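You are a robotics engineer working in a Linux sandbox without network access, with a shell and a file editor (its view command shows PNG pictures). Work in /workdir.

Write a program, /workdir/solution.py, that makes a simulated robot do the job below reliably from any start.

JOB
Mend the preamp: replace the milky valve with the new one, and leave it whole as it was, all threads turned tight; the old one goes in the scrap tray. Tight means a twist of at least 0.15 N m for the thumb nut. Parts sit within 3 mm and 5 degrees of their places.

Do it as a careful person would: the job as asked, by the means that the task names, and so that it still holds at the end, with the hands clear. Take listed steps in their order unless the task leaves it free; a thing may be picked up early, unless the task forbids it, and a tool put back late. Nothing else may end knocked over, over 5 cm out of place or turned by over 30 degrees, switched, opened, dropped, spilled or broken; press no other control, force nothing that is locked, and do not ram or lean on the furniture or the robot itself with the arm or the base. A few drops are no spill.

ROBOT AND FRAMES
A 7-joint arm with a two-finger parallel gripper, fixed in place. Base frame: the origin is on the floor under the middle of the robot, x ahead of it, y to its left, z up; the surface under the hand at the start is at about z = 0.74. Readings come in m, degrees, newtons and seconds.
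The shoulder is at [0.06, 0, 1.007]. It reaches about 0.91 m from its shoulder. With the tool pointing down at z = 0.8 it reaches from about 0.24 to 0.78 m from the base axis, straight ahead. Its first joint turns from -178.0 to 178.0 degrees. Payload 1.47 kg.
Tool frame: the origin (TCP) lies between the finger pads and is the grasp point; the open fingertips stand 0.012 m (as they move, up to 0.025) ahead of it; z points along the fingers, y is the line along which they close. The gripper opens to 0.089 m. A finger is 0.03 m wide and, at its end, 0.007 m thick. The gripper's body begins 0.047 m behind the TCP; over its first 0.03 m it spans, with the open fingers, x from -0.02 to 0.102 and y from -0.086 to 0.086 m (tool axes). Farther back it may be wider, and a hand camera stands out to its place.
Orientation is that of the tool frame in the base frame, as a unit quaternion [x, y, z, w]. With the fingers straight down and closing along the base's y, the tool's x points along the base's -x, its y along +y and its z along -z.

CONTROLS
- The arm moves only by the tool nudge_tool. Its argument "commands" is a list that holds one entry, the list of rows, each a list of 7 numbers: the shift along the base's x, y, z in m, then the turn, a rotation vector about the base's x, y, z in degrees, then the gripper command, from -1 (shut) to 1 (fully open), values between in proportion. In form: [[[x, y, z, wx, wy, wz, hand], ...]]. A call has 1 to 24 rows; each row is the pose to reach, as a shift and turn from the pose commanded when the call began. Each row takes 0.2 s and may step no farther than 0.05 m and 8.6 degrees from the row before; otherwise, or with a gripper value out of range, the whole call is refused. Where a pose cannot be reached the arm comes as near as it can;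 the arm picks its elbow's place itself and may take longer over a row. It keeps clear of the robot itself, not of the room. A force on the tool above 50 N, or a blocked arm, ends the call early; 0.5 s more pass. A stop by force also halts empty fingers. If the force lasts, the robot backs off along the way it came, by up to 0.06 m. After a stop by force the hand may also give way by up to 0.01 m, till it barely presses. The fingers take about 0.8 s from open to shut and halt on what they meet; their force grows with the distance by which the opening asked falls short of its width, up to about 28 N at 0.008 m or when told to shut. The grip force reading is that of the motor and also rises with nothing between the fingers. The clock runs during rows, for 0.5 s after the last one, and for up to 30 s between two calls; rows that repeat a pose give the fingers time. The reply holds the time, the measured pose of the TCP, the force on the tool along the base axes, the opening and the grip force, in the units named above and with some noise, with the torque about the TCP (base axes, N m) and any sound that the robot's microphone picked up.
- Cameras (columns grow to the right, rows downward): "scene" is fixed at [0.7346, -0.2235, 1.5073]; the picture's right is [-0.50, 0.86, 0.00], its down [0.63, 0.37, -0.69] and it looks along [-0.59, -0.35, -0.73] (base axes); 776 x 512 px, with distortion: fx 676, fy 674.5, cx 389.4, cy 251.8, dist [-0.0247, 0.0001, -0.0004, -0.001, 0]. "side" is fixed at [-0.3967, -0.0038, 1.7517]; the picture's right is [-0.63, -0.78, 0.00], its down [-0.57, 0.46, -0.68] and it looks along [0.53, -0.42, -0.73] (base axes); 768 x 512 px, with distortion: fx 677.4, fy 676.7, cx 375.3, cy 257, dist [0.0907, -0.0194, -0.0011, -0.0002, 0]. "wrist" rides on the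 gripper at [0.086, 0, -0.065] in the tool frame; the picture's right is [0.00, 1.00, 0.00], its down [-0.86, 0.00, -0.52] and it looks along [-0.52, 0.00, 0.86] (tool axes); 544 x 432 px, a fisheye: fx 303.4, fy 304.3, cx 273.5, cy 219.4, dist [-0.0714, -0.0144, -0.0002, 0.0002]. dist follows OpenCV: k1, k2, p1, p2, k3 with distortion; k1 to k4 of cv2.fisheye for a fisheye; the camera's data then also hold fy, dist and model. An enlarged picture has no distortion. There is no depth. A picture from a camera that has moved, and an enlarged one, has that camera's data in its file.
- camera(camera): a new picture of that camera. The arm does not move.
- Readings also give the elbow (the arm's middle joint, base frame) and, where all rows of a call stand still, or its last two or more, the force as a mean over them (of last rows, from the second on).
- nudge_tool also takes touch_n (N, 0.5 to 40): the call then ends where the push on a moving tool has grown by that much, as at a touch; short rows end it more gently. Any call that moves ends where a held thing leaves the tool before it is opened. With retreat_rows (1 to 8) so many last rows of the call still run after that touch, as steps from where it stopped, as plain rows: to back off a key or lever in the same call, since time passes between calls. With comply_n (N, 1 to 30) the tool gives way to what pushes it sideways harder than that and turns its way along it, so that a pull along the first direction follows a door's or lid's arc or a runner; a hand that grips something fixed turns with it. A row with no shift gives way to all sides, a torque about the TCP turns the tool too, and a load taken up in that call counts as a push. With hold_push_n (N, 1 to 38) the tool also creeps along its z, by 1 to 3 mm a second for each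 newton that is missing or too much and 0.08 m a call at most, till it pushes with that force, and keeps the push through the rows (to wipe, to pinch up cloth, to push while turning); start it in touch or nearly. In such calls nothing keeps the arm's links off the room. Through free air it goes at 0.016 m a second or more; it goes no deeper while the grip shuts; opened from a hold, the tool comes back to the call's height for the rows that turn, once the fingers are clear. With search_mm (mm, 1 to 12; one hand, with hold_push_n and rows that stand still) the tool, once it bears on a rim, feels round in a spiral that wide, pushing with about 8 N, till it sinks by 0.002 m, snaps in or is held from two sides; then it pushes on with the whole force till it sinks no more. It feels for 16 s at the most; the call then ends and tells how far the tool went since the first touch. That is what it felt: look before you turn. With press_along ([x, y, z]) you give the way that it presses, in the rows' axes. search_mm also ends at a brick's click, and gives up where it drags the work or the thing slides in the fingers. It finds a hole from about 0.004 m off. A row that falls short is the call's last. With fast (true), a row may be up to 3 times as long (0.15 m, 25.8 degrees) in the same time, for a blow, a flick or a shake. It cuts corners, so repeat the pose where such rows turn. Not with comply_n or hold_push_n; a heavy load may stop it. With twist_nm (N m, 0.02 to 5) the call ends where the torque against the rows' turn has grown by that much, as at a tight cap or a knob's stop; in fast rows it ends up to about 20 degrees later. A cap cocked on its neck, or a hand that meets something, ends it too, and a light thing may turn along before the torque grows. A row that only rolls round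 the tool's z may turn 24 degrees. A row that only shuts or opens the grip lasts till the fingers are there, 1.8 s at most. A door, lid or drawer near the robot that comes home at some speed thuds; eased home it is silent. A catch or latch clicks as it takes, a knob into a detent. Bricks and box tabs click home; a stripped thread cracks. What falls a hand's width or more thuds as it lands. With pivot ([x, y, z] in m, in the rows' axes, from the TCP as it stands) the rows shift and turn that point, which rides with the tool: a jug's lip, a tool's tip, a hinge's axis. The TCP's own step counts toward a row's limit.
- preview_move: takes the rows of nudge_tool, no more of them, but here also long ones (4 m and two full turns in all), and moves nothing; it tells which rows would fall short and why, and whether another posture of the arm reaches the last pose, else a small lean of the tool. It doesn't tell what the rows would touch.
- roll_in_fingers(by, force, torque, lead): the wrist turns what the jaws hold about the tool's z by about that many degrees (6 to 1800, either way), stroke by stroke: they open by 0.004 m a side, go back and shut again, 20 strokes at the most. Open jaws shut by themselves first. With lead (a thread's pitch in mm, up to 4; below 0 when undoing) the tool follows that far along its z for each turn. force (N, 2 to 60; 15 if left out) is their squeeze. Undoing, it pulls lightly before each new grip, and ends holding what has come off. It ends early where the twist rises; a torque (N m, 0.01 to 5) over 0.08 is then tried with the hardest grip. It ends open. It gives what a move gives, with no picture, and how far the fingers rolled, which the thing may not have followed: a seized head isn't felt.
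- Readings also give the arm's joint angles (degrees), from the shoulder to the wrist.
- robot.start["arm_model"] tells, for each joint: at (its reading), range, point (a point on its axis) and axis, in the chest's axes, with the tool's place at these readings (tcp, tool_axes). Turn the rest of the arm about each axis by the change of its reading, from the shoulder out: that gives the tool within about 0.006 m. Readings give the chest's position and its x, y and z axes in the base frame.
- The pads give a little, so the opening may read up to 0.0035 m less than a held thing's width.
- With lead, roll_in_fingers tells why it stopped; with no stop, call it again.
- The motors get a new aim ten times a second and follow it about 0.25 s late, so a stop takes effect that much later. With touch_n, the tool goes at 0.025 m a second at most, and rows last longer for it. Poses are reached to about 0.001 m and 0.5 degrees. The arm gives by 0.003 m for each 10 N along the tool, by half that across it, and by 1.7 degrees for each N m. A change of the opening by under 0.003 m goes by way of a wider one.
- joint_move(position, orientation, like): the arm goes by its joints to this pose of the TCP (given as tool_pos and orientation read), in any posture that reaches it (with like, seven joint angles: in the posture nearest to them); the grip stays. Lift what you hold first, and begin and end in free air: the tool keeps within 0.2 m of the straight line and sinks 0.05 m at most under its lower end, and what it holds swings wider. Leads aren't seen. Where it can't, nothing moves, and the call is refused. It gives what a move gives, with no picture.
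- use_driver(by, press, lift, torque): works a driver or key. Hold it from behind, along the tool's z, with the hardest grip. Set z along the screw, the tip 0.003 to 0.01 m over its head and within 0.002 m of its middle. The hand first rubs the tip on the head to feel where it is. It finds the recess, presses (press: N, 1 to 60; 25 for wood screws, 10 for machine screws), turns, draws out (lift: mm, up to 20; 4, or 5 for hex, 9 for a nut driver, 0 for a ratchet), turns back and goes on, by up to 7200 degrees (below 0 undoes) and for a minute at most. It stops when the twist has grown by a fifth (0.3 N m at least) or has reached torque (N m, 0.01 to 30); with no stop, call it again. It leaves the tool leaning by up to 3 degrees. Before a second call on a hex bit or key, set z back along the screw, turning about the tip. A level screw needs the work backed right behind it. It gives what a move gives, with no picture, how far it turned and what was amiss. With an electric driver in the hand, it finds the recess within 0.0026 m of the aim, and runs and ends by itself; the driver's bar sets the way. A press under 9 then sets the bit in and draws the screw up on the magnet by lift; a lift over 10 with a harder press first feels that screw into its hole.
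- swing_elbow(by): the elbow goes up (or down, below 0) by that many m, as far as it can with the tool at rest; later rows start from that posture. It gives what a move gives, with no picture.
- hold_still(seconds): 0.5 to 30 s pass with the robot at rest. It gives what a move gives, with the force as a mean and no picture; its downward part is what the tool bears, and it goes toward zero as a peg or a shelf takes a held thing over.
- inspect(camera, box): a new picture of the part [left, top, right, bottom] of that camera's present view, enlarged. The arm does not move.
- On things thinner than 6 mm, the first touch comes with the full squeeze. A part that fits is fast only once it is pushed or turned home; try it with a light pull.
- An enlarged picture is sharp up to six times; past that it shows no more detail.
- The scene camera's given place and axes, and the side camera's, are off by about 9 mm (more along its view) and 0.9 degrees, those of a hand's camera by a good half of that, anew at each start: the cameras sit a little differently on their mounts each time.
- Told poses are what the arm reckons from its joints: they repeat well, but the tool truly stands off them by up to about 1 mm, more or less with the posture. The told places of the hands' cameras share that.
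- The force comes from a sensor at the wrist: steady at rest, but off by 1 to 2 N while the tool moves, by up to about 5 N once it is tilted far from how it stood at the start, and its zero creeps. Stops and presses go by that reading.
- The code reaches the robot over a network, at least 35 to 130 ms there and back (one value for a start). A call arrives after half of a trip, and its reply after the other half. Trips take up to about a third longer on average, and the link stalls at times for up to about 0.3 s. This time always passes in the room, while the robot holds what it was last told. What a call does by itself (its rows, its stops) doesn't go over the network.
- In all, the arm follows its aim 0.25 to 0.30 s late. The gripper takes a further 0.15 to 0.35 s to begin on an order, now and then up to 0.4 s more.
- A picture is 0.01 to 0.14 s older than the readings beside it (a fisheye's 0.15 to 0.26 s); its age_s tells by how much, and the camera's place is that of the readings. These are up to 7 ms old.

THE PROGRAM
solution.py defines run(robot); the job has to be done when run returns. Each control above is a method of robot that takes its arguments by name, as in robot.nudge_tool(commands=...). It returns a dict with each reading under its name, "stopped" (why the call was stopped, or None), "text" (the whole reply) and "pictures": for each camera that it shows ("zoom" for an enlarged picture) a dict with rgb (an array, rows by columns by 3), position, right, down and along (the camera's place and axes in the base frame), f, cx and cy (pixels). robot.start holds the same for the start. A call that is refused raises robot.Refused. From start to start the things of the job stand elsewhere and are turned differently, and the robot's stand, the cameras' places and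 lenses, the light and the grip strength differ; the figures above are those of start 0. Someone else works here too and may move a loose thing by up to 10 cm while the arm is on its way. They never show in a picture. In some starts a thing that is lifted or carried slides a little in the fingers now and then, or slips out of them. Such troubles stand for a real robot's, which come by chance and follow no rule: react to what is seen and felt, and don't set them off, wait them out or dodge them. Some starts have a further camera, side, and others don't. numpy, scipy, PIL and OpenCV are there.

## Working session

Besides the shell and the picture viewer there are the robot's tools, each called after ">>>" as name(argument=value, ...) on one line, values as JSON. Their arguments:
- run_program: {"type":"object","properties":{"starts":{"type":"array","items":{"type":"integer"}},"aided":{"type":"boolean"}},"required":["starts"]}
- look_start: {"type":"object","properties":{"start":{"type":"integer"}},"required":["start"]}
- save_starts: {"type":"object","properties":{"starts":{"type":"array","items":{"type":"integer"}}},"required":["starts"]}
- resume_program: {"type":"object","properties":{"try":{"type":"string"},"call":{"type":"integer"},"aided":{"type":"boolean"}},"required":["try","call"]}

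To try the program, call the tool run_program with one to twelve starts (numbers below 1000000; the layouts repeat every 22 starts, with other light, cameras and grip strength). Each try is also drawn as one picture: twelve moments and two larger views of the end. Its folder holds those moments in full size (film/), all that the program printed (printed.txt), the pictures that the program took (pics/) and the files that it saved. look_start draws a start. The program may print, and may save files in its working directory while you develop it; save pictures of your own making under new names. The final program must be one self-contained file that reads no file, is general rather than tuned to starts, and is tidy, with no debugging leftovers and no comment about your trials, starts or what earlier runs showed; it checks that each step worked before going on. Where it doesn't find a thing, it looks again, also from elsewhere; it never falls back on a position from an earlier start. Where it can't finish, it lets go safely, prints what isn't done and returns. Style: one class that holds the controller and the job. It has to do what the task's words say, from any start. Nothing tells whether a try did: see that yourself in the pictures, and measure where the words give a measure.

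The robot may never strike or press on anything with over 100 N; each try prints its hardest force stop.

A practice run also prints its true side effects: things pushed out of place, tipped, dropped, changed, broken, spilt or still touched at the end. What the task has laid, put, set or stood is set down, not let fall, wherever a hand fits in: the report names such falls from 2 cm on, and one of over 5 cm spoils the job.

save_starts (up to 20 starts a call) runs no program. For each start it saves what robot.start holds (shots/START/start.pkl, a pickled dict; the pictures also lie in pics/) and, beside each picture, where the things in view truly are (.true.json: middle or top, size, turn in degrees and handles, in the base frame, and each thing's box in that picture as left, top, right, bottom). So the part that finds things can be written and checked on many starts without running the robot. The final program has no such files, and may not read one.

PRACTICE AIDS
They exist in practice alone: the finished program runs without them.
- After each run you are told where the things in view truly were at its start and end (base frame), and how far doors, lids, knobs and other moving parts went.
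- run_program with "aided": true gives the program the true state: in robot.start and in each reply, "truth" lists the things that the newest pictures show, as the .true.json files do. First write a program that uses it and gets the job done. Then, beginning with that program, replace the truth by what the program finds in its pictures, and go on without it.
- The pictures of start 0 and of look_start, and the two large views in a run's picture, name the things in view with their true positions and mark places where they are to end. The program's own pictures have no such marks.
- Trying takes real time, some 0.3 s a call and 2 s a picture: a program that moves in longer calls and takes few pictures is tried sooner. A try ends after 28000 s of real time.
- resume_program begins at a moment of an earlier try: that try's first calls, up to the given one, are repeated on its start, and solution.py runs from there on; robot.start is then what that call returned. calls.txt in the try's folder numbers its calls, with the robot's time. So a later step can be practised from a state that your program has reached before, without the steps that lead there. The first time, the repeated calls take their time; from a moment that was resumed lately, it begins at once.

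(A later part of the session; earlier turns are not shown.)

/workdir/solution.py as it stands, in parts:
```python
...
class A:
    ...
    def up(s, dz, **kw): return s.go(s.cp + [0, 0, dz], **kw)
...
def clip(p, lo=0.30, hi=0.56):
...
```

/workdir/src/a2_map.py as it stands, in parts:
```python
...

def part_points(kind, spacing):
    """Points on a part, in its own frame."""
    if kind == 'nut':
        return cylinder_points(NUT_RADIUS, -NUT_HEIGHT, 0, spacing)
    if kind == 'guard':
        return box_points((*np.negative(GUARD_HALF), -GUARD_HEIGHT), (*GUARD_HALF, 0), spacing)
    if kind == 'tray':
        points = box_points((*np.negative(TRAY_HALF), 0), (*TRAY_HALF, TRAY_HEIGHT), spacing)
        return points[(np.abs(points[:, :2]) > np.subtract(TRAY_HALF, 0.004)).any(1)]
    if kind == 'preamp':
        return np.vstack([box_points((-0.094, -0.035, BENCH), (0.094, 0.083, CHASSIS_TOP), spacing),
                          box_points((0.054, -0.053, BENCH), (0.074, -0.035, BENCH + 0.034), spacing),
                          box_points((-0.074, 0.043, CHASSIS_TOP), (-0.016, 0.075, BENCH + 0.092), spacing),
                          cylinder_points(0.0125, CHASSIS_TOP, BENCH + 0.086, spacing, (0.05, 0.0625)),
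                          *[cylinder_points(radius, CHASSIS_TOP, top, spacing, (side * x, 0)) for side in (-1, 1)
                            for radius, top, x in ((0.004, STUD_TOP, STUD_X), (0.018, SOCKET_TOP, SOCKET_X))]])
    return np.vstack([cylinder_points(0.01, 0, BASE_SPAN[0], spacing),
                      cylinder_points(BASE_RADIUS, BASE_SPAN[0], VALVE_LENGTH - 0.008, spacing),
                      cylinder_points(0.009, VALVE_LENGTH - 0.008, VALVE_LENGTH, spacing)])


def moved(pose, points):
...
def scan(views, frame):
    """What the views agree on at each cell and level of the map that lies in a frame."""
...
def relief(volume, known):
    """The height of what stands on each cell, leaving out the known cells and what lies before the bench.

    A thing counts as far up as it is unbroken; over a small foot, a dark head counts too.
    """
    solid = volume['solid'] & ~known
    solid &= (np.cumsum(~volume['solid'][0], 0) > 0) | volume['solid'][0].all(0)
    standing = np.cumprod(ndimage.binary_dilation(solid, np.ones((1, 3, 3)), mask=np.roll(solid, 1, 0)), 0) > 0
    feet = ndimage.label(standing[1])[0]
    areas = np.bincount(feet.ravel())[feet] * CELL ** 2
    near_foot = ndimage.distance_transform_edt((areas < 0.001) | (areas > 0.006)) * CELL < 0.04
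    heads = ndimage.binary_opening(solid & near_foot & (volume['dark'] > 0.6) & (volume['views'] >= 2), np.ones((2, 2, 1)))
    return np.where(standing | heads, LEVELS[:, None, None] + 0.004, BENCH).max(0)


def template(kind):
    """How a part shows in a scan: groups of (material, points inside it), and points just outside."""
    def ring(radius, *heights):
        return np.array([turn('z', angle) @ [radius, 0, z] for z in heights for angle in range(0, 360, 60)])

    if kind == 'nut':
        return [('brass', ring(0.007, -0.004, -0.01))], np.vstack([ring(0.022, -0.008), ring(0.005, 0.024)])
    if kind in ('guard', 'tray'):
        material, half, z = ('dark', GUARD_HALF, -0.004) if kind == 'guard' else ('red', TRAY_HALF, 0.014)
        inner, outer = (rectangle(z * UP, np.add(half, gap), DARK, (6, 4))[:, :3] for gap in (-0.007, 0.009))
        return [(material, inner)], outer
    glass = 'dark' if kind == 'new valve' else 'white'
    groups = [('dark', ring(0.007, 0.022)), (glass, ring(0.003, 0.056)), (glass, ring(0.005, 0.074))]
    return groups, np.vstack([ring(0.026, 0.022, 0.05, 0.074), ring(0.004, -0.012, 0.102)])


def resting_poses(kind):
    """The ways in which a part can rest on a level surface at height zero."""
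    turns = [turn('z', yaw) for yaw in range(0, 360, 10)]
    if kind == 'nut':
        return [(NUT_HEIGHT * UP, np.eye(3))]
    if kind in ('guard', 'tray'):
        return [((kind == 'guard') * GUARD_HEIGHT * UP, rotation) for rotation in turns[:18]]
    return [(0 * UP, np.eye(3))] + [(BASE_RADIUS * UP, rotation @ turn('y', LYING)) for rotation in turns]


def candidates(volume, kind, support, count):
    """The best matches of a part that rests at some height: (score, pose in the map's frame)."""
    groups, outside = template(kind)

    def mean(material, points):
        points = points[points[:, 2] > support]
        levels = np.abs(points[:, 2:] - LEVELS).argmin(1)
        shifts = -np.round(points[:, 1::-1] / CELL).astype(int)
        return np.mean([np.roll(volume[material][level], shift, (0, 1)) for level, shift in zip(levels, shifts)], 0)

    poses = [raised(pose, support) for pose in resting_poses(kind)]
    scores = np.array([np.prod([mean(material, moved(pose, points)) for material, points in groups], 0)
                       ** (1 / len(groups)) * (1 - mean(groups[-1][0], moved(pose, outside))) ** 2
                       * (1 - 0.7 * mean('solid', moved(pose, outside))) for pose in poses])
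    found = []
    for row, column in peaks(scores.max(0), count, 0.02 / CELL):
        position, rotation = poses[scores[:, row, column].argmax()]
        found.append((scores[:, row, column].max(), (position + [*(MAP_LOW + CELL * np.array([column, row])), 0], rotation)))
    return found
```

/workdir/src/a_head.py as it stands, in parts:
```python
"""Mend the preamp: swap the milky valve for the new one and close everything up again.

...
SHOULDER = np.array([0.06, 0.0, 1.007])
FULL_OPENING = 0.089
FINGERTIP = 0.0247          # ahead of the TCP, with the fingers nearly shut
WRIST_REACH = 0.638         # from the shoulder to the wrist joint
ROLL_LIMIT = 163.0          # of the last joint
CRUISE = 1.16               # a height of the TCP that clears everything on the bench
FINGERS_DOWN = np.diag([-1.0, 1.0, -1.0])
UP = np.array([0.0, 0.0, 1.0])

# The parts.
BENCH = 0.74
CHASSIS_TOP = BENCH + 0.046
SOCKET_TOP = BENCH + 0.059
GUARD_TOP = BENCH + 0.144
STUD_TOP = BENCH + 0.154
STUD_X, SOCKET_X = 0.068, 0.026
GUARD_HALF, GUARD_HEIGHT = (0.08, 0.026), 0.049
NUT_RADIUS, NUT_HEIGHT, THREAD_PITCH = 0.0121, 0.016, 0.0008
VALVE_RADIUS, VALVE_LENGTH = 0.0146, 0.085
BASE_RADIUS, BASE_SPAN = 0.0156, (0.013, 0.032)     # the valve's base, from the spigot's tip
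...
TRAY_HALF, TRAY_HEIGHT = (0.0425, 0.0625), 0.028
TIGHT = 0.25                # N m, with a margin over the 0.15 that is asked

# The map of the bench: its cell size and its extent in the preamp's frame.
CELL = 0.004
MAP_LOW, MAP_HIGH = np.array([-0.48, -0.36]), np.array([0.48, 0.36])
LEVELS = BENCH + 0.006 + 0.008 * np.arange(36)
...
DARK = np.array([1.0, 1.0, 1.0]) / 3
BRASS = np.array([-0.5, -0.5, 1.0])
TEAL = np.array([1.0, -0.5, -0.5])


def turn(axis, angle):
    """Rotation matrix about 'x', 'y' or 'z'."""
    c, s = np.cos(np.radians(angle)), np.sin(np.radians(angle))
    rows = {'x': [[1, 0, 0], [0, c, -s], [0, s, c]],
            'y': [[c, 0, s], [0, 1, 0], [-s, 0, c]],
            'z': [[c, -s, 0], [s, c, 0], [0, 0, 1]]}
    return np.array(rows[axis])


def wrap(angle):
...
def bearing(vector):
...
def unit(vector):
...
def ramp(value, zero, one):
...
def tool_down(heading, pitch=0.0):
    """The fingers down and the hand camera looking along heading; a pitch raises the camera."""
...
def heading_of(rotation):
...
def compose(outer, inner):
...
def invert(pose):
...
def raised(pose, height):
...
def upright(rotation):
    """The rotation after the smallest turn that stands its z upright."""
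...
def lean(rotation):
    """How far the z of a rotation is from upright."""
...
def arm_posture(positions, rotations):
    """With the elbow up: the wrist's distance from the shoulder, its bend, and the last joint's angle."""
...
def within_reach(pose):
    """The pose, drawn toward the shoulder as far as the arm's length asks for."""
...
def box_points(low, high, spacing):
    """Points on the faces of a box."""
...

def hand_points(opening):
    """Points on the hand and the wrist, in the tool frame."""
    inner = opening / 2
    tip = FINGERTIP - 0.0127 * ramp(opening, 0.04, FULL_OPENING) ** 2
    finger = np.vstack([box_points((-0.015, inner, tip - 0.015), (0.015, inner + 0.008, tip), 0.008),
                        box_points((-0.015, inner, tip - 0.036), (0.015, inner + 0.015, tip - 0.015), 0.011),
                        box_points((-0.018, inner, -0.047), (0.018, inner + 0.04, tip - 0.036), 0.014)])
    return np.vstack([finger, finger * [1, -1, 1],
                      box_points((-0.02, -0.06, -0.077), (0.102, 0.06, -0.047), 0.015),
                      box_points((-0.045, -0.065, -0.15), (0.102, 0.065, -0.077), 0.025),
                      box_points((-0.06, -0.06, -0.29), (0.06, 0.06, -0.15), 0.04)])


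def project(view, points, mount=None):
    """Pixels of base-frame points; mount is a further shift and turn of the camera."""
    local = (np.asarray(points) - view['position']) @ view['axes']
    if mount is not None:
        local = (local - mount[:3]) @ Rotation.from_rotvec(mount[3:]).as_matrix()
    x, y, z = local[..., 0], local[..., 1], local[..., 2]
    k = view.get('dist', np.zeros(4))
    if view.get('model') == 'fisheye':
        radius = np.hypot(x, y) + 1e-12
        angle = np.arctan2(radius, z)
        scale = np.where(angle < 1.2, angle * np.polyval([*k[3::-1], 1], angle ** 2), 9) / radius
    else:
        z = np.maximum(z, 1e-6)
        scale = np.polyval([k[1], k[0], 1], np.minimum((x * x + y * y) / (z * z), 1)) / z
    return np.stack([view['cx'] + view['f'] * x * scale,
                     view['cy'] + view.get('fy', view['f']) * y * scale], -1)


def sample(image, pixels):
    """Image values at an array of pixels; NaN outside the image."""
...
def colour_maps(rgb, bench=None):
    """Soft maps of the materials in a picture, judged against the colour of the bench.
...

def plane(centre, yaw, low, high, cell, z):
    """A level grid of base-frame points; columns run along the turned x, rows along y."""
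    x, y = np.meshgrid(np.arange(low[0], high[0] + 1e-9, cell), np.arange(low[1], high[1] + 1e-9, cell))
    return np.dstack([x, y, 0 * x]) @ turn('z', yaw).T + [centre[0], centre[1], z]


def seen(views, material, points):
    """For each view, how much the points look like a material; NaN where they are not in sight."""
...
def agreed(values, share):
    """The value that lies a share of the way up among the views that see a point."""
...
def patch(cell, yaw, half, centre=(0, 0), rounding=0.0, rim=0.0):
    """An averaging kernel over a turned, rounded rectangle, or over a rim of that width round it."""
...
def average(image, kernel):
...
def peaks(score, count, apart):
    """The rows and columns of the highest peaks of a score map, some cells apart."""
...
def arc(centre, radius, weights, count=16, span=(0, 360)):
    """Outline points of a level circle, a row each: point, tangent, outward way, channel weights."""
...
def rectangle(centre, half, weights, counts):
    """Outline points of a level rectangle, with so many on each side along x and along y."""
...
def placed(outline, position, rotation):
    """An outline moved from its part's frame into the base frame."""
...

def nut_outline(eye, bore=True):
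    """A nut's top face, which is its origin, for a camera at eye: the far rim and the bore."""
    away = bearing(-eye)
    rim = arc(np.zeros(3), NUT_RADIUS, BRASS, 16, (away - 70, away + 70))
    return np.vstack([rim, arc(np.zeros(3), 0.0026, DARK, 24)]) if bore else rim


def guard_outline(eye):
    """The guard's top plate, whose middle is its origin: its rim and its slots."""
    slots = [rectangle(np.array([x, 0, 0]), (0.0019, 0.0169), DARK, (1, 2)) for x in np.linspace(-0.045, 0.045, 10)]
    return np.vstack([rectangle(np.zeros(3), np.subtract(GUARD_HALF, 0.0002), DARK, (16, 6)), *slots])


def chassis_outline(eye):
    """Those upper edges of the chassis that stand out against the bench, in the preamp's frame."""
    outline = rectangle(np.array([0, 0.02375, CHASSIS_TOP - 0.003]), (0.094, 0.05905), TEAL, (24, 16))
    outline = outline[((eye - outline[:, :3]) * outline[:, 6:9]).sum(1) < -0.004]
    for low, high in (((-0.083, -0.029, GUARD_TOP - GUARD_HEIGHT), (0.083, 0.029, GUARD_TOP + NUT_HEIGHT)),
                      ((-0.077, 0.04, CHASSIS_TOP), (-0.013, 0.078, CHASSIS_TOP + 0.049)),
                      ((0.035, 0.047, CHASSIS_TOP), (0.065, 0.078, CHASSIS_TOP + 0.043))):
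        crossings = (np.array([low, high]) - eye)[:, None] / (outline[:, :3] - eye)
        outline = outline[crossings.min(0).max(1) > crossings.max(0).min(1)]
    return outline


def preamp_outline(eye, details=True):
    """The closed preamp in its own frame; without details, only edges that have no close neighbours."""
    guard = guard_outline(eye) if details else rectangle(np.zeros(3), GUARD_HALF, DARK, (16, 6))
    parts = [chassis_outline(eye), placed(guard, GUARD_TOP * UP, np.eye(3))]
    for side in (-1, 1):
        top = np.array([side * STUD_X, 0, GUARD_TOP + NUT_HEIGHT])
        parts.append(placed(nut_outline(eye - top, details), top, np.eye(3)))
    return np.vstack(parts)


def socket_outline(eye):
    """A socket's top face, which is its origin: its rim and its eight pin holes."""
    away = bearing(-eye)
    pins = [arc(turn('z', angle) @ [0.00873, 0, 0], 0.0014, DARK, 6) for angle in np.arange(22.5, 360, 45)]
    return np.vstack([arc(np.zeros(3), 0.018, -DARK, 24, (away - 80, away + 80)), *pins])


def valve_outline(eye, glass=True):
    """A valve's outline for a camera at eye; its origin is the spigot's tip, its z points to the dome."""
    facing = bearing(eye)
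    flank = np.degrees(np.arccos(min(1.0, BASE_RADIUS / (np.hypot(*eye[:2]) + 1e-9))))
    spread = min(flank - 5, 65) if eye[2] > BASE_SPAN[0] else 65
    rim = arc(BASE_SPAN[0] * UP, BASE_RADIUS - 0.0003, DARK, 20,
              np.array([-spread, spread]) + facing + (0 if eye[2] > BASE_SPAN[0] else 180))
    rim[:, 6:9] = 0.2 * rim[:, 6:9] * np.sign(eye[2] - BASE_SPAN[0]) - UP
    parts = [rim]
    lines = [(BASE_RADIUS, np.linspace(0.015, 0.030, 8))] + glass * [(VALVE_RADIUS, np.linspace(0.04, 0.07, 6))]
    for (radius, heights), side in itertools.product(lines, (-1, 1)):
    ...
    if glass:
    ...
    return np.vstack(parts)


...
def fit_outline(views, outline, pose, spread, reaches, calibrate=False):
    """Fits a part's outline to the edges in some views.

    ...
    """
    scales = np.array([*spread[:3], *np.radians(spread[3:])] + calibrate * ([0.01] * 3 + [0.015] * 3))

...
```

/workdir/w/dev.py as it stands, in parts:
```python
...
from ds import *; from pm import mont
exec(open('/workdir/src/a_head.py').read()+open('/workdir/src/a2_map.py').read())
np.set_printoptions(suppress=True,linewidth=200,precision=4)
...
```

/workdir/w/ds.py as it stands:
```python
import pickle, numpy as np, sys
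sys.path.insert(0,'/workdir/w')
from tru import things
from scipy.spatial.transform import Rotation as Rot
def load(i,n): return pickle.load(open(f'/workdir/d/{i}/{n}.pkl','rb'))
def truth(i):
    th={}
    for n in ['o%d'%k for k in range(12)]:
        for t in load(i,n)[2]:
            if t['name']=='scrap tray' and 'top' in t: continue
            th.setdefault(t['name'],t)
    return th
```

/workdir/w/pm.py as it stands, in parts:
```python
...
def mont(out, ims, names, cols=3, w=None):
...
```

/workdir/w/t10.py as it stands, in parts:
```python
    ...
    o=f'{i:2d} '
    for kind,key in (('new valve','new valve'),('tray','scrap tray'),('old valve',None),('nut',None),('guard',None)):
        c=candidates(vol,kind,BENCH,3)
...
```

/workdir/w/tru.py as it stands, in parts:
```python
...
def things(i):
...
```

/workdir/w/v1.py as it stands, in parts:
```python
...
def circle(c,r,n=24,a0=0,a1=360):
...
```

View /workdir/w/m.png

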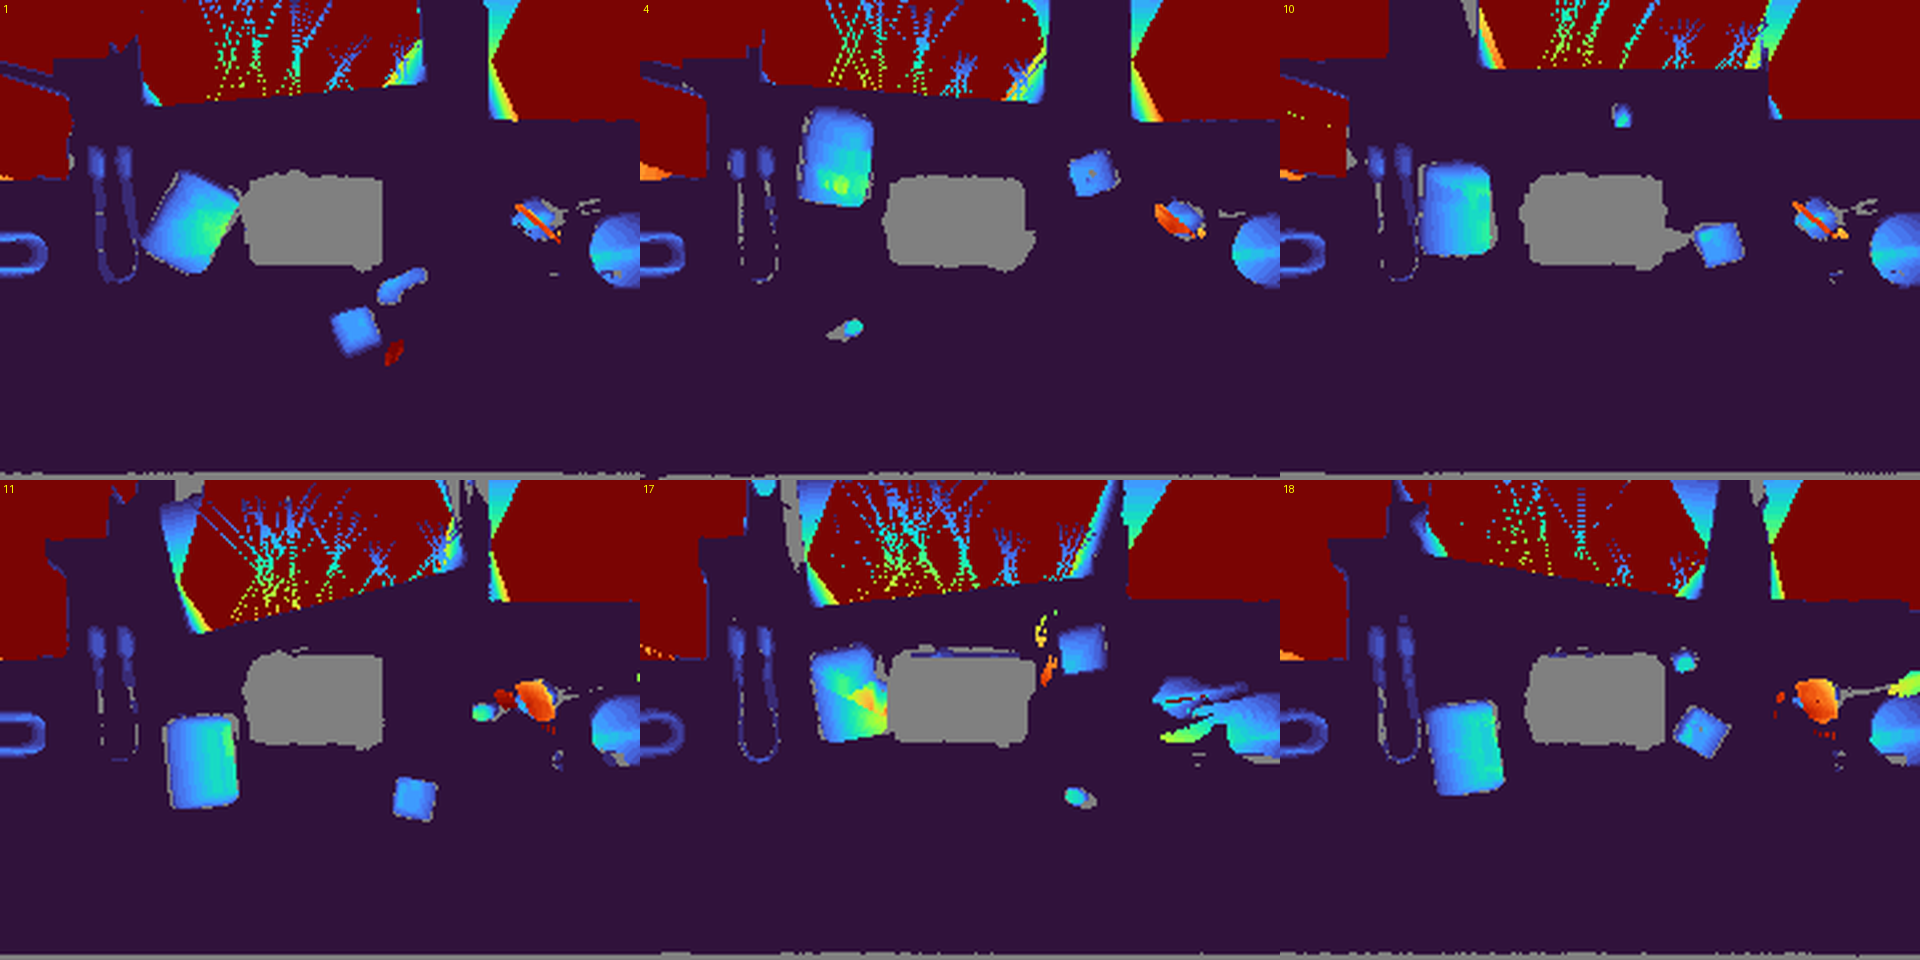

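```bash
cd /workdir && awk '/^def run/,0' runs/008_start0/solution.py | tail -42; grep -v '^ *TRUE' runs/008_start0/printed.txt | sed -E 's/ z=\([^)]*\)//; s/\| opening.*joint angles: \[([^,]*,){6}/| j7/; s/\| mean force[^|]*//' | cut -c1-230 | tail -22; python -c "
import pickle;s=pickle.load(open('shots/0/start.pkl','rb'));print([j['range'] for j in s['arm_model']['joints']] if 'joints' in s['arm_model'] else s['arm_model']); print(list(s))"
```

```text
    h0 = 90 + 180 - 45
    a.up(0.02, step=0.005, show='out')
    for dx, dy, dh in [(1, 0, 0), (0, 1.5, 0), (-2.5, 0, 0), (0, 0, 5), (0, 0, -9), (0, 0, 15), (0, 0, 0)]:
        a.go(L(0.026 + dx / 1000, dy / 1000, 0.874), down(h0 + dh))
        o = a.go(L(0.026 + dx / 1000, dy / 1000, 0.850), step=0.003, touch_n=9, show=f'try {dx} {dy} {dh}')
        a.tr('new valve')
        if (dx, dy, dh) != (0, 0, 0): a.go([*a.cp[:2], 0.874], step=0.006, show='   out')
    a.go(g=grip(0.045), show='open'); a.up(0.08); a.tr('new valve', 'valve')
    a.go([0.29, -0.33, 0.97], down(180), g=grip(0.075))
    a.go([0.29, -0.33, 0.7935]); a.go(g=-1, show='shut')
    a.go([0.29, -0.33, 0.97]); a.go(L(0, 0, 0.97)); a.go(L(0, 0, 0.905)); a.snap('g0')
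    for dx, dy, dh in [(1, 0, 0), (0, 1.5, 0), (-2.5, 0, 0), (0, 0, 1.0), (0, 0, -2), (0, 0, 0)]:
        a.go(L(dx / 1000, dy / 1000, 0.903), down(180 + dh))
        o = a.go(L(dx / 1000, dy / 1000, 0.885), step=0.003, touch_n=5, show=f'guard {dx} {dy} {dh}')
        a.tr('valve guard')
        if (dx, dy, dh) != (0, 0, 0): a.go([*a.cp[:2], 0.903], step=0.006)
    a.go(g=grip(0.075), show='open'); a.up(0.06, g=grip(0.075)); a.tr('valve guard')
    a.go([0.25, -0.41, 0.95], down(180), g=grip(0.04))
    a.go([0.25, -0.41, 0.7678]); a.go(g=-1, show='shut'); a.go([0.25, -0.41, 0.94])
    a.go(L(-0.068, 0, 0.94), down(180 + 100), show='over')
    for dx, dy in [(1, 0), (0, 1.5), (-2.5, 0), (0, 0)]:
        a.go(L(-0.068 + dx / 1000, dy / 1000, 0.926))
        o = a.go(L(-0.068 + dx / 1000, dy / 1000, 0.91), step=0.003, touch_n=5, show=f'nut {dx} {dy}')
        a.tr('thumb nut')
        if (dx, dy) != (0, 0): a.go([*a.cp[:2], 0.926], step=0.006)
    print('real', time.time() - t0)
    S = 336; n = 14
    a.up(-0.001, show='press')
    for i in range(9):
        dz = 0.0008 * S / 360
        rows = [(0, 0, -1)] + [(-dz * k / n, -S * k / n, -1) for k in range(1, n + 1)]
        h = a.h
        o = a.rows(rows, show='do', twist_nm=0.1)
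        a.tr('thumb nut')
        if o['stopped']: break
        g = grip(0.034)
        a.rows([(0, 0, g)] + [(0.001 * (i == 0), S * k / n, g) for k in range(1, n + 1)], show='back')
    print('real', time.time() - t0)
    for i in range(8):
        o = a.rows([(0, -3, -1)] + [(0, -3, -1)] * 2, show='tight')
        if abs(o['moment'][2]) > 0.3: break
    a.tr('thumb nut')
do h=-55.5 clock: 312.6 | tool_pos: [0.2629, -0.5056, 0.9167] | ft_force: [0.3, 0.4, 2.7] | moment: [0.02, 0.01, -0.01] | j7 138.4] 
back h=-79.6 clock: 316.8 | tool_pos: [0.2627, -0.5059, 0.9165] | ft_force: [0.4, -0.2, -0.1] | moment: [0.02, 0.06, 0.01] | j7 -173.5] 
do h=-55.7 clock: 321.0 | tool_pos: [0.263, -0.5057, 0.9163] | ft_force: [1.3, 0.5, 0.0] | moment: [0.05, 0.06, 0.02] | j7 138.5] 
back h=-79.4 clock: 325.6 | tool_pos: [0.2628, -0.5058, 0.9166] | ft_force: [0.3, 0.2, 0.1] | moment: [-0.04, 0.05, 0.0] | j7 -173.3] 
do h=-55.5 clock: 330.8 | tool_pos: [0.2629, -0.5057, 0.9159] | ft_force: [0.7, 0.6, -0.3] | moment: [0.01, 0.02, -0.04] | j7 138.8] 
back h=-79.4 clock: 334.9 | tool_pos: [0.2631, -0.5057, 0.9156] | ft_force: [0.3, 0.3, 0.0] | moment: [-0.03, 0.02, 0.0] | j7 -173.7] 
do h=-56.1 clock: 339.1 | tool_pos: [0.2629, -0.5061, 0.9152] | ft_force: [0.5, 1.5, -0.1] | moment: [-0.04, 0.06, 0.02] | j7 139.2] 
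back h=-79.3 clock: 343.3 | tool_pos: [0.2623, -0.5056, 0.9151] | ft_force: [0.0, 0.0, 0.0] | moment: [0.01, -0.02, -0.01] | j7 -173.4] 
do h=-55.5 clock: 348.1 | tool_pos: [0.2626, -0.5057, 0.9144] | ft_force: [1.0, 1.7, 0.0] | moment: [-0.02, -0.01, -0.03] | j7 139.3] 
back h=-79.4 clock: 352.4 | tool_pos: [0.2626, -0.5058, 0.9144] | ft_force: [0.1, 0.7, 0.2] | moment: [-0.08, 0.03, 0.0] | j7 -173.1] 
do h=-55.8 clock: 356.8 | tool_pos: [0.2627, -0.5059, 0.9141] | ft_force: [0.4, 1.2, 0.9] | moment: [-0.03, 0.05, -0.02] | j7 139.0] 
back h=-79.6 clock: 360.9 | tool_pos: [0.262, -0.5062, 0.9136] | ft_force: [0.4, 0.2, 0.2] | moment: [-0.02, 0.06, -0.01] | j7 -173.0] 
do h=124.8 clock: 364.2 | tool_pos: [0.2625, -0.5054, 0.913] | ft_force: [0.2, -0.1, 0.3] | moment: [0.0, 0.03, -0.07] | j7 -25.1] | stopped in row 9: the torque grew by the amount asked; the commanded pose is now the measured one
real 236.0314223766327
tight h=122.4 clock: 365.4 | tool_pos: [0.2625, -0.5054, 0.913] | ft_force: [0.4, 0.1, 0.1] | moment: [-0.01, 0.04, 0.06] | j7 -22.8] 
tight h=119.2 clock: 366.6 | tool_pos: [0.2625, -0.5054, 0.913] | ft_force: [0.2, 0.2, 0.3] | moment: [-0.01, -0.01, 0.08] | j7 -19.8] 
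tight h=116.1 clock: 367.8 | tool_pos: [0.2625, -0.5054, 0.913] | ft_force: [-0.1, 0.2, 0.8] | moment: [-0.01, 0.08, 0.1] | j7 -16.9] 
tight h=113.1 clock: 368.9 | tool_pos: [0.2626, -0.5053, 0.913] | ft_force: [0.3, -0.7, 0.4] | moment: [0.0, 0.16, 0.17] | j7 -14.1] 
tight h=110.4 clock: 370.1 | tool_pos: [0.2626, -0.5053, 0.913] | ft_force: [0.0, 0.6, 0.7] | moment: [0.0, 0.15, 0.22] | j7 -11.6] 
tight h=107.2 clock: 371.3 | tool_pos: [0.2626, -0.5053, 0.913] | ft_force: [1.0, 0.0, 0.4] | moment: [0.0, 0.2, 0.22] | j7 -8.6] 
tight h=104.5 clock: 372.5 | tool_pos: [0.2626, -0.5053, 0.913] | ft_force: [0.8, -0.8, 0.4] | moment: [-0.04, -0.03, 0.2] | j7 -6.0] 
tight h=101.4 clock: 373.6 | tool_pos: [0.2626, -0.5053, 0.913] | ft_force: [0.9, -1.1, 0.2] | moment: [-0.03, 0.27, 0.24] | j7 -3.3] 
{'at': [-24.76, -11.55, -19.2, 97.56, -3.78, 93.37, 136.21], 'range': [[-175.0, 175.0], [-116.0, 118.0], [-175.0, 175.0], [-3.0, 181.0], [-175.0, 175.0], [-95.0, 178.0], [-175.0, 175.0]], 'point': [[0.06, 0.0, 0.0], [0.06, 0.0, 0.0], [0.0067, 0.0246, 0.2871], [0.0436, -0.0114, 0.297], [0.2835, -0.2487, 0.3943], [0.2835, -0.2487, 0.3943], [0.3383, -0.3013, 0.2973]], 'axis': [[0.0, 0.0, 1.0], [0.4189, 0.908, 0.0], [-0.1819, 0.0839, 0.9797], [0.6881, 0.7226, 0.0659], [0.7202, -0.6912, 0.0587], [0.6924, 0.7215, 0.0001], [0.0, 0.0002, -1.0]], 'slides': [False, False, False, False, False, False, False], 'tcp': [0.3383, -0.3013, 0.1475], 'tool_axes': [[-1.0, 0.0005, 0.0], [0.0005, 1.0, 0.0002], [0.0, 0.0002, -1.0]]}
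['stopped', 'text', 'clock', 'tool_pos', 'orientation', 'ft_force', 'moment', 'opening', 'grip_force', 'joint angles', 'elbow', 'chest position', 'chest axes', 'pictures', 'arm_model']
```

```bash
cd /workdir && python - <<'E'
s=open('src/a2_map.py').read()
s=s.replace("""    near_foot = ndimage.distance_transform_edt((areas < 0.001) | (areas > 0.006)) * CELL < 0.04
    heads = ndimage.binary_opening(solid & near_foot & (volume['dark'] > 0.6) & (volume['views'] >= 2), np.ones((2, 2, 1)))
    return np.where(standing | heads, LEVELS[:, None, None] + 0.004, BENCH).max(0)
""","""    dark = solid & (volume['dark'] > 0.6) & (volume['views'] >= 2)
    necks = dark[6:9].all(0) & (areas < 0.006) & (feet > 0)
    heads = dark & ndimage.binary_dilation(necks, ndimage.iterate_structure(np.ones((3, 3)), 11))
    return np.where(standing | heads, LEVELS[:, None, None] + 0.004, BENCH).max(0)
""").replace("over a small foot, a dark head counts too.","round a thin dark neck, a wider head counts too.")
s=s.replace("def part_points(kind, spacing)","def part_points(name, spacing)").replace("def template(kind)","def template(name)").replace("def resting_poses(kind)","def resting_poses(name)").replace("candidates(volume, kind,","candidates(volume, name,")
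s=s.replace("kind == 'nut'","name in NUTS").replace("kind","name")
s+='''

def cells(frame, points):
    """The rows and columns of the map in a frame at which base-frame points lie."""
    local = np.clip(moved(invert(frame), points)[..., :2], MAP_LOW, MAP_HIGH)
    index = np.round((local - MAP_LOW) / CELL).astype(int)
    return index[..., 1], index[..., 0]


def match_preamp(views, centre, reach):
    """The best match of the preamp near a point, by its teal chassis, dark middle and brass nuts."""
    cell = 0.006

    def layer(material, z):
        return agreed(seen(views, material, plane(centre, 0, [-reach] * 2, [reach] * 2, cell, z)), 0.5)

    teal, dark, brass = layer('teal', CHASSIS_TOP), layer('dark', GUARD_TOP), layer('brass', GUARD_TOP + NUT_HEIGHT)
    best = 0.0, None
    for yaw in range(0, 360, 6):
        nuts = [average(brass, patch(cell, yaw, (0.016, 0.016), (side * STUD_X, 0), 0.016)) for side in (-1, 1)]
        score = ((np.minimum(*nuts) + 0.02) * (average(teal, patch(cell, yaw, (0.095, 0.06), (0, 0.024))) + 0.02)
                 * (average(dark, patch(cell, yaw, (0.05, 0.022))) + 0.02))
        row, column = peaks(score, 1, 1)[0]
        if score[row, column] > best[0]:
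            position = np.array([*(centre[:2] + cell * np.array([column, row]) - reach), 0])
            best = score[row, column], (position, turn('z', yaw))
    return best


def part_outline(name, eye, details):
    """A part's outline in its own frame; without details, only edges that have no close neighbours."""
    if name in NUTS:
        return nut_outline(eye, details)
    if name == 'guard':
        return guard_outline(details)
    if name == 'tray':
        return rectangle(TRAY_HEIGHT * UP, TRAY_HALF, RED, (10, 14))
    if name == 'socket':
        return socket_outline(eye, details)
    return valve_outline(eye, name == 'new valve')


def fit_part(views, name, pose, frame, spread, reaches):
    """Fits a part that may have shifted along and turned about the axes of a frame: its pose and quality."""
    inner = compose(invert(frame), pose)
    for details, stage in ((False, reaches[:-2]), (True, reaches[-2:])):
        frame, quality, _ = fit_outline(
            views, lambda eye: placed(part_outline(name, moved(invert(inner), eye), details), *inner),
            frame, spread, stage)
    return compose(frame, inner), quality


def with_stripe(views, pose):
    """A valve's pose turned so that its x points to the white stripe; None if that isn't in sight."""
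    outward = arc(np.zeros(3), 1, DARK, 360, (-0.5, 359.5))[:, :3]
    points = moved(pose, outward * (BASE_RADIUS + 0.0003) + np.linspace(0.017, 0.028, 6)[:, None, None] * UP)
    ridges = []
    for view in views:
        light = np.median(sample(view['light'], project(view, points)), 0)
        sight = unit((moved(invert(pose), view['position']) - outward * BASE_RADIUS) * [1, 1, 0])
        ridge = (np.mean([np.roll(light, step) for step in range(-5, 6)], 0)
                 - np.maximum(np.roll(light, 14), np.roll(light, -14)))
        ridges.append(np.nan_to_num(ridge) * ((sight * outward).sum(1) > 0.3))
    ridge = np.max(ridges, 0)
    return (pose[0], pose[1] @ turn('z', ridge.argmax())) if ridge.max() > 0.25 else None


def grasps(name, pose):
    """The tool poses in which a resting part can be gripped, and the pitch of each."""
    position, rotation = pose
    headings = range(0, 360, 4)
    if name in NUTS:
        options = [(position + NUT_GRIP * UP, heading, 0) for heading in headings]
    elif name == 'guard':
        options = [(position + 0.004 * UP, bearing(rotation[:, 0]) + half, 0) for half in (0, 180)]
    elif lean(rotation) < 45:
        options = [(moved(pose, VALVE_GRIP * UP), bearing(rotation[:, 0]) + heading, pitch)
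                   for heading in headings for pitch in (0, -10, 10, -20, 20, -30, 30)]
    else:
        options = []
        for half, pitch in ((0, 0), (180, 0), (0, 40), (0, 50), (0, 60)):
            heading = bearing(rotation[:, 2]) + half
            corner = tool_down(heading, pitch) @ [-0.015 * (pitch > 0), 0, FINGERTIP]
            options.append((moved(pose, 0.052 * UP) - 0.012 * UP - corner, heading, pitch))
    return [((point, tool_down(heading, pitch)), pitch) for point, heading, pitch in options]


def resting_pose(name, rotation, point):
    """The pose in which a part of that rotation rests with its middle on a point."""
    if 'valve' not in name:
        return point + (NUT_HEIGHT if name in NUTS else GUARD_HEIGHT) * UP, rotation
    if lean(rotation) < 45:
        return point, rotation
    return point + BASE_RADIUS * UP - rotation[:, 2] * [1, 1, 0] * VALVE_LENGTH / 2, rotation


def width_of(name):
    """A part's width between the fingers."""
    return 2 * (NUT_RADIUS if name in NUTS else GUARD_HALF[1] if name == 'guard' else VALVE_RADIUS)
'''
open('src/a2_map.py','w').write(s)

s=open('src/a_head.py').read()
s=s.replace("TEAL = np.array([1.0, -0.5, -0.5])\n","TEAL = np.array([1.0, -0.5, -0.5])\nRED = np.array([-0.4, 1.0, 0.0])\n")
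s=s.replace("# The parts.\n","# The parts.\nNUTS = ('left nut', 'right nut')\n")
s=s.replace("TIGHT = 0.25                # N m, with a margin over the 0.15 that is asked\n","""TIGHT, WELL_TIGHT = 0.15, 0.24      # N m: what is asked, and what is aimed for

# The work.
NUT_GRIP, VALVE_GRIP = 0.0115, 0.069    # the TCP over a nut's top, and over a valve's tip
STROKE = 324.0              # of the wrist on a thread
HOVER = 0.06                # from where a part is looked at before it is gripped
# Where the hand camera surveys the bench from, in the preamp's frame: x, y, heading and pitch.
SURVEY = ((-0.3, -0.08, 0, 0), (-0.05, -0.08, 0, 0), (0.2, -0.08, 0, 0),
          (0.3, 0.12, 270, 20), (0.05, 0.15, 270, 20), (-0.2, 0.15, 270, 20),
          (-0.1, -0.08, 180, 0), (0.2, -0.1, 180, 0), (0.42, -0.1, 180, 0))
""")
a=s.index('def guard_outline'); b=s.index('def chassis_outline')
s=s[:a]+'''def guard_outline(slots):
    """The guard's top plate, whose middle is its origin: its rim and, if asked, its slots."""
    return np.vstack([rectangle(np.zeros(3), np.subtract(GUARD_HALF, 0.0002), DARK, (16, 6))]
                     + slots * [rectangle(np.array([x, 0, 0]), (0.0019, 0.0169), DARK, (1, 2))
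                                for x in np.linspace(-0.045, 0.045, 10)])


'''+s[b:]
a=s.index('def preamp_outline'); b=s.index('def socket_outline')
s=s[:a]+s[b:]
s=s.replace('''def socket_outline(eye):
    """A socket's top face, which is its origin: its rim and its eight pin holes."""''','''def socket_outline(eye, holes):
    """A socket's top face, which is its origin: its far rim and, if asked, its eight pin holes."""''')
s=s.replace("return np.vstack([arc(np.zeros(3), 0.018, -DARK, 24, (away - 80, away + 80)), *pins])","return np.vstack([arc(np.zeros(3), 0.018, -DARK, 24, (away - 80, away + 80))] + holes * pins)")
s=s.replace("def nut_outline(eye, bore=True)","def nut_outline(eye, bore)").replace("def valve_outline(eye, glass=True)","def valve_outline(eye, glass)")
a=s.index('def hand_points'); b=s.index('def project')
s=s[:a]+'''def finger_boxes(opening):
    """Points on the end, the middle and the links of each finger, in the tool frame."""
    inner = opening / 2
    tip = FINGERTIP - 0.0127 * ramp(opening, 0.04, FULL_OPENING) ** 2
    boxes = [box_points((-0.015, inner, tip - 0.015), (0.015, inner + 0.008, tip), 0.008),
             box_points((-0.015, inner, tip - 0.036), (0.015, inner + 0.015, tip - 0.015), 0.011),
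             box_points((-0.018, inner, -0.047), (0.018, inner + 0.04, tip - 0.036), 0.014)]
    return [box * [1, side, 1] for box in boxes for side in (-1, 1)]


def hand_points(opening):
    """Points on the hand and the wrist, in the tool frame."""
    return np.vstack([*finger_boxes(opening),
                      box_points((-0.02, -0.06, -0.077), (0.102, 0.06, -0.047), 0.015),
                      box_points((-0.045, -0.065, -0.15), (0.102, 0.065, -0.077), 0.025),
                      box_points((-0.06, -0.06, -0.29), (0.06, 0.06, -0.15), 0.04)])


'''+s[b:]
a=s.index('def plane(')
s=s[:a]+'''def make_view(picture, mount, bench, screens=()):
    """A picture with its camera's true pose and its material maps; clouds of points screen parts of it."""
    told = np.array(picture['position']), np.stack([picture['right'], picture['down'], picture['along']], 1)
    view = dict(picture, told=told)
    view['position'], view['axes'] = compose(told, mount)
    maps, view['bench'] = colour_maps(picture['rgb'], bench)
    gains = np.exp([view['bench'][0], 0, view['bench'][1]]).astype(np.float32)
    maps['balanced'] = cv2.GaussianBlur(picture['rgb'].astype(np.float32), (0, 0), 0.7) / gains
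    hidden = np.zeros(picture['rgb'].shape[:2], np.uint8)
    if picture.get('model') == 'fisheye':
        hidden = 1 - cv2.circle(hidden, (int(picture['cx']), int(picture['cy'])), int(0.88 * picture['f']), 1, -1)
    for cloud in screens:
        cv2.fillConvexPoly(hidden, cv2.convexHull(project(view, cloud).astype(np.int32)), 1)
    for name, image in maps.items():
        image[hidden > 0] = np.nan
        view[name] = image
    return view


'''+s[a:]
s=s.replace("scales = np.array([*spread[:3], *np.radians(spread[3:])] + calibrate * ([0.01] * 3 + [0.015] * 3))","scales = np.array([*spread[:3], *np.radians(spread[3:])] + calibrate * ([0.01] * 3 + [0.015] * 3))")
s=s.replace("def turn(axis, angle):","""def require(condition, setback):
    \"\"\"A setback ends the present attempt at a step.\"\"\"
    if not condition:
        raise RuntimeError(setback)


def turn(axis, angle):""",1)
open('src/a_head.py','w').write(s)
E
cat > src/b_class.py <<'E'


class Mender:
    """Holds the robot, what is known of the bench, and the steps of the job."""

    def __init__(self, robot):
        self.robot = robot
        self.readings = robot.start
        self.opening = robot.start['opening']
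        self.chance = np.random.default_rng(0)
        self.mount = np.zeros(3), np.eye(3)     # the hand camera's true pose in its told one
        self.bench_colour = None
        self.preamp = None
        self.chart = None                       # the map's frame, heights and bare bench
        self.fields = {}
        self.seats = {'guard': (GUARD_TOP * UP, np.eye(3))}
        for side, nut, valve in zip((-1, 1), NUTS, ('good valve', 'old valve')):
            self.seats[nut] = np.array([side * STUD_X, 0, GUARD_TOP + NUT_HEIGHT]), np.eye(3)
            self.seats[valve] = np.array([side * SOCKET_X, 0, CHASSIS_TOP]), turn('z', -90)
        self.fitted = set(self.seats)
        self.loose = {'tray': None, 'new valve': None}
        self.mistakes = []                      # places where a part seemed to be but was not
        self.held = None
        self.in_hand = None

    # Moving

    @property
    def pose(self):
        return np.array(self.readings['tool_pos']), Rotation.from_quat(self.readings['orientation']).as_matrix()

    @property
    def roll(self):
        return self.readings['joint angles'][6]

    @property
    def push(self):
        """The upward force on the tool."""
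        return self.readings.get('mean force', self.readings['ft_force'])[2]

    def nudge(self, rows, **feel):
        """Runs rows of (shift, turn), notices a part that is lost, and tells whether something stopped them."""
        hand = np.clip(2 * self.opening / FULL_OPENING - 1, -1, 1)
        commands = [[[float(value) for value in (*shift, *spin, hand)] for shift, spin in rows]]
        self.readings = self.robot.nudge_tool(commands=commands, **feel)
        if self.held and self.readings['opening'] < width_of(self.held) - 0.008:
            name = self.release()
            raise RuntimeError(f'the {name} slipped out of the fingers')
        return bool(self.readings['stopped'])

    def shift(self, rise, count=1, rest=0, **feel):
        """Goes straight up or down from the pose that was last commanded."""
        rows = [(rise * UP * min(1, step / count), 0 * UP) for step in range(1, count + rest + 1)]
        return self.nudge(rows, **feel)

    def follow(self, poses, **feel):
        poses = poses + poses[-1:]
        for first in range(0, len(poses), 20):
            position, rotation = self.pose
            rows = [(point - position, Rotation.from_matrix(turned @ rotation.T).as_rotvec(degrees=True))
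                    for point, turned in poses[first:first + 20]]
            if self.nudge(rows, **feel):
                require(feel, 'the arm met something')
                return True
        require(feel or np.linalg.norm(self.pose[0] - poses[-1][0]) < 0.006, 'the arm fell short')
        return False

    def move(self, goal, pace=0.04, **feel):
        """Goes to a pose in a straight line, so far a row."""
        position, rotation = self.pose
        shift, spin = goal[0] - position, Rotation.from_matrix(goal[1] @ rotation.T).as_rotvec()
        count = int(max(np.linalg.norm(shift) / pace, np.degrees(np.linalg.norm(spin)) / 7.5)) + 1
        return self.follow([within_reach((position + share * shift, Rotation.from_rotvec(share * spin).as_matrix() @ rotation))
                            for share in np.arange(1, count + 1) / count], **feel)

    def arc_to(self, goal):
        """Poses on the floor along an arc about the shoulder, turning the way that the last joint allows."""
        ends = []
        for (position, rotation), roll in ((self.pose, self.roll), (goal, arm_posture(*goal)[2])):
            azimuth = bearing(position - SHOULDER)
            heading = 180 + azimuth - roll
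            heading += wrap(heading_of(rotation) - heading)
            tilt = Rotation.from_matrix(tool_down(heading).T @ rotation).as_rotvec(degrees=True)
            ends.append(np.array([azimuth, np.hypot(*(position - SHOULDER)[:2]), heading, *tilt]))
        change = np.abs(ends[1] - ends[0])
        length = np.hypot(np.radians(change[0]) * max(ends[0][1], ends[1][1]), change[1])
        count = int(max(length / 0.04, np.linalg.norm(change[2:]) / 7.5)) + 2
        return [(SHOULDER * [1, 1, 0] + radius * turn('z', azimuth)[:, 0],
                 tool_down(heading) @ Rotation.from_rotvec(tilt, degrees=True).as_matrix())
                for azimuth, radius, heading, *tilt in np.linspace(*ends, count)]

    def travel(self, goal):
        """Goes up as far as the way needs, across, and down to a pose."""
        way = self.arc_to(goal)
        points = hand_points(max(self.opening, self.readings['opening']))
        if self.held:
            points = np.vstack([points, moved(self.in_hand, part_points(self.held, 0.012))])
        floor = BENCH + (0.1 if np.linalg.norm(way[-1][0] - way[0][0]) > 0.04 else 0.02)
        lowest = min((points @ rotation.T)[:, 2].min() for _, rotation in way)
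        level = max(self.pose[0][2], goal[0][2], floor - lowest)
        while True:
            path = [within_reach(raised(pose, level)) for pose in way]
            if level >= CRUISE or self.room(path, points).min() >= 0.02:
                break
            level += 0.01
        if level > self.pose[0][2] + 0.002:
            self.move(path[0])
        self.follow(path[1:])
        if np.linalg.norm(self.pose[0] - goal[0]) > 0.002:
            self.move(goal)

    def twist(self, angle, rise=0.0, pull=0.0, pace=23.0, **feel):
        """Rolls the hand about the vertical while it rises, and may end with a pull."""
        count = int(abs(angle) / pace) + 1
        rows = [(rise * share * UP, angle * share * UP) for share in np.arange(1, count + 1) / count]
        return self.nudge(rows + [((rise + pull) * UP, angle * UP)] * (3 if pull else 0), **feel)

    def set_fingers(self, opening):
        self.opening = opening
        self.shift(0)

    def rise(self):
        """Goes up clear of everything and takes the arm's plain posture, elbow up."""
        position, rotation = self.pose
        self.move((np.array([*position[:2], max(position[2], CRUISE)]), rotation))
        position, rotation = self.handy(self.pose[0], heading_of(rotation))
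        like = [bearing(position - SHOULDER), 0, 0, 100, 0, 90, arm_posture(position, rotation)[2]]
        self.readings = self.robot.joint_move(position=position.tolist(), like=[float(angle) for angle in like],
                                              orientation=Rotation.from_matrix(rotation).as_quat().tolist())

    @staticmethod
    def handy(position, heading, pitch=0.0):
        """A pose near the one asked for that the arm reaches with ease."""
        outward = (position - SHOULDER) * [1, 1, 0]
        position = position + unit(outward) * max(0.0, 0.3 - np.linalg.norm(outward))
        roll = np.clip(wrap(180 + bearing(outward) - heading), -150, 150)
        return within_reach((position, tool_down(180 + bearing(outward) - roll, pitch)))

    # Seeing

    def look(self, point=None, size=0.0, at_hand=False):
        """A view from the hand; if asked, enlarged round a point. A held part screens it unless it is looked at."""
        screens = [moved(self.pose, box) for box in finger_boxes(self.readings['opening'])]
        if self.held and not at_hand:
            screens.append(moved(compose(self.pose, self.in_hand), 1.05 * part_points(self.held, 0.012)))
        if point is None:
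            picture = self.robot.camera(camera='wrist')['pictures']['wrist']
        else:
            lens = dict(self.robot.start['pictures']['wrist'])
            lens['position'], lens['axes'] = compose(compose(self.pose, self.lens_in_tool()), self.mount)
            half = min(lens['f'] * size / np.linalg.norm(point - lens['position']), 200)
            middle = np.clip(project(lens, point), half, np.array(lens['rgb'].shape[1::-1]) - half)
            box = [int(value) for value in (*(middle - half), *(middle + half))]
            picture = self.robot.inspect(camera='wrist', box=box)['pictures']['zoom']
        return make_view(picture, self.mount, self.bench_colour, screens)

    def lens_in_tool(self):
        start = self.robot.start
        picture = start['pictures']['wrist']
        tool = np.array(start['tool_pos']), Rotation.from_quat(start['orientation']).as_matrix()
        return compose(invert(tool), (np.array(picture['position']),
                                      np.stack([picture['right'], picture['down'], picture['along']], 1)))

    def face(self, point, heading, height=0.135):
        """Brings the hand camera to look at a point along a heading, from as near as there is room."""
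        for lift in np.arange(height, 0.4, 0.02):
            pose = self.handy(point + lift * UP + (0.047 - 0.6 * lift) * turn('z', heading)[:, 0], heading)
            if self.room([pose], hand_points(self.opening))[0] >= 0.02:
                break
        self.travel(pose)

    def find_preamp(self):
        """Finds the preamp roughly: in the first pictures, or else by looking round."""
        views = [make_view(picture, self.mount, None) for picture in self.robot.start['pictures'].values()]
        score, pose = max((match_preamp([view], self.pose[0], 0.6) for view in views), key=lambda match: match[0])
        here = bearing(self.pose[0] - SHOULDER)
        for azimuth in sorted(range(-160, 161, 40), key=lambda angle: abs(angle - here)):
            if score > 0.13:
                break
            self.travel(self.handy(SHOULDER * [1, 1, 0] + turn('z', azimuth) @ [0.45, 0, CRUISE], azimuth + 30))
            score, pose = match_preamp([self.look()], self.pose[0], 0.6)
        require(score > 0.13, 'the preamp is not in sight')
        self.preamp = pose

    def preamp_outline(self, eye, details):
        """The preamp as it now is, in its own frame."""
        return np.vstack([chassis_outline(eye)] + [
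            placed(part_outline(name, eye - self.seats[name][0], details), *self.seats[name])
            for name in ('guard', *NUTS) if name in self.fitted])

    def fit_preamp(self, views, reaches, calibrate=False):
        """The preamp's pose in some views and the quality of the fit; may correct the camera's mount too."""
        pose = self.preamp
        for details, stage in ((False, reaches[:-3]), (True, reaches[-3:])):
            pose, quality, change = fit_outline(views, lambda eye: self.preamp_outline(eye, details), pose,
                                                (0.01, 0.01, 0, 0, 0, 3), stage, calibrate)
            if calibrate:
                self.mount = compose(self.mount, (change[:3], Rotation.from_rotvec(change[3:]).as_matrix()))
                for view in views:
                    view['position'], view['axes'] = compose(view['told'], self.mount)
        return pose, quality

    def strays(self, pose):
        """How far a pose of the preamp puts its studs from where they are thought to be."""
        studs = [[-STUD_X, 0, 0], [STUD_X, 0, 0]]
        return np.linalg.norm(moved(pose, studs) - moved(self.preamp, studs), axis=1).max()

    def confirm_preamp(self, view):
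        pose, quality = self.fit_preamp([view], (0.006, 0.004, 0.003, 0.002, 0.0015))
        require(quality > 0.3 and self.strays(pose) < 0.003, 'the preamp is not where it was')

    def survey(self):
        """Looks the bench over, finds the preamp and the loose parts, and maps the rest."""
        views, first = [], self.chart is None
        for x, y, heading, pitch in SURVEY:
            heading += bearing(self.preamp[1][:, 0])
            eye = moved(self.preamp, [x, y, 1.1]) + self.chance.uniform(-0.02, 0.02, 3) * [1, 1, 0]
            self.travel(self.handy(eye + 0.086 * turn('z', heading)[:, 0], heading, pitch))
            views.append(self.look())
        self.bench_colour = np.median([view['bench'] for view in views], 0)
        pose, quality = self.fit_preamp(views, (0.004, 0.003, 0.002, 0.0015))
        if first or quality < 0.4 or self.strays(pose) > 0.002:
            self.study_preamp(views, first)
        self.make_chart(views)

    def study_preamp(self, views, calibrate):
        """Finds the preamp's exact pose, and the camera's mount with it, from afar and then from close by."""
        self.preamp = match_preamp(views, self.preamp[0], 0.3)[1]
        self.preamp, quality = self.fit_preamp(views, (0.016, 0.01, 0.006, 0.004, 0.003, 0.002, 0.0015), calibrate)
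        require(quality > 0.4, 'the preamp cannot be made out')
        close = []
        for x, heading in ((STUD_X, 180), (STUD_X, 270), (-STUD_X, 270), (-STUD_X, 0)):
            self.travel(self.handy(moved(self.preamp, [x, 0, STUD_TOP + 0.07]), bearing(self.preamp[1][:, 0]) + heading))
            close.append(self.look())
        self.preamp, quality = self.fit_preamp(views + 2 * close, (0.003, 0.002, 0.0015, 0.001), calibrate)
        require(quality > 0.4, 'the preamp cannot be made out')

    def make_chart(self, views):
        volume = scan(views, self.preamp)
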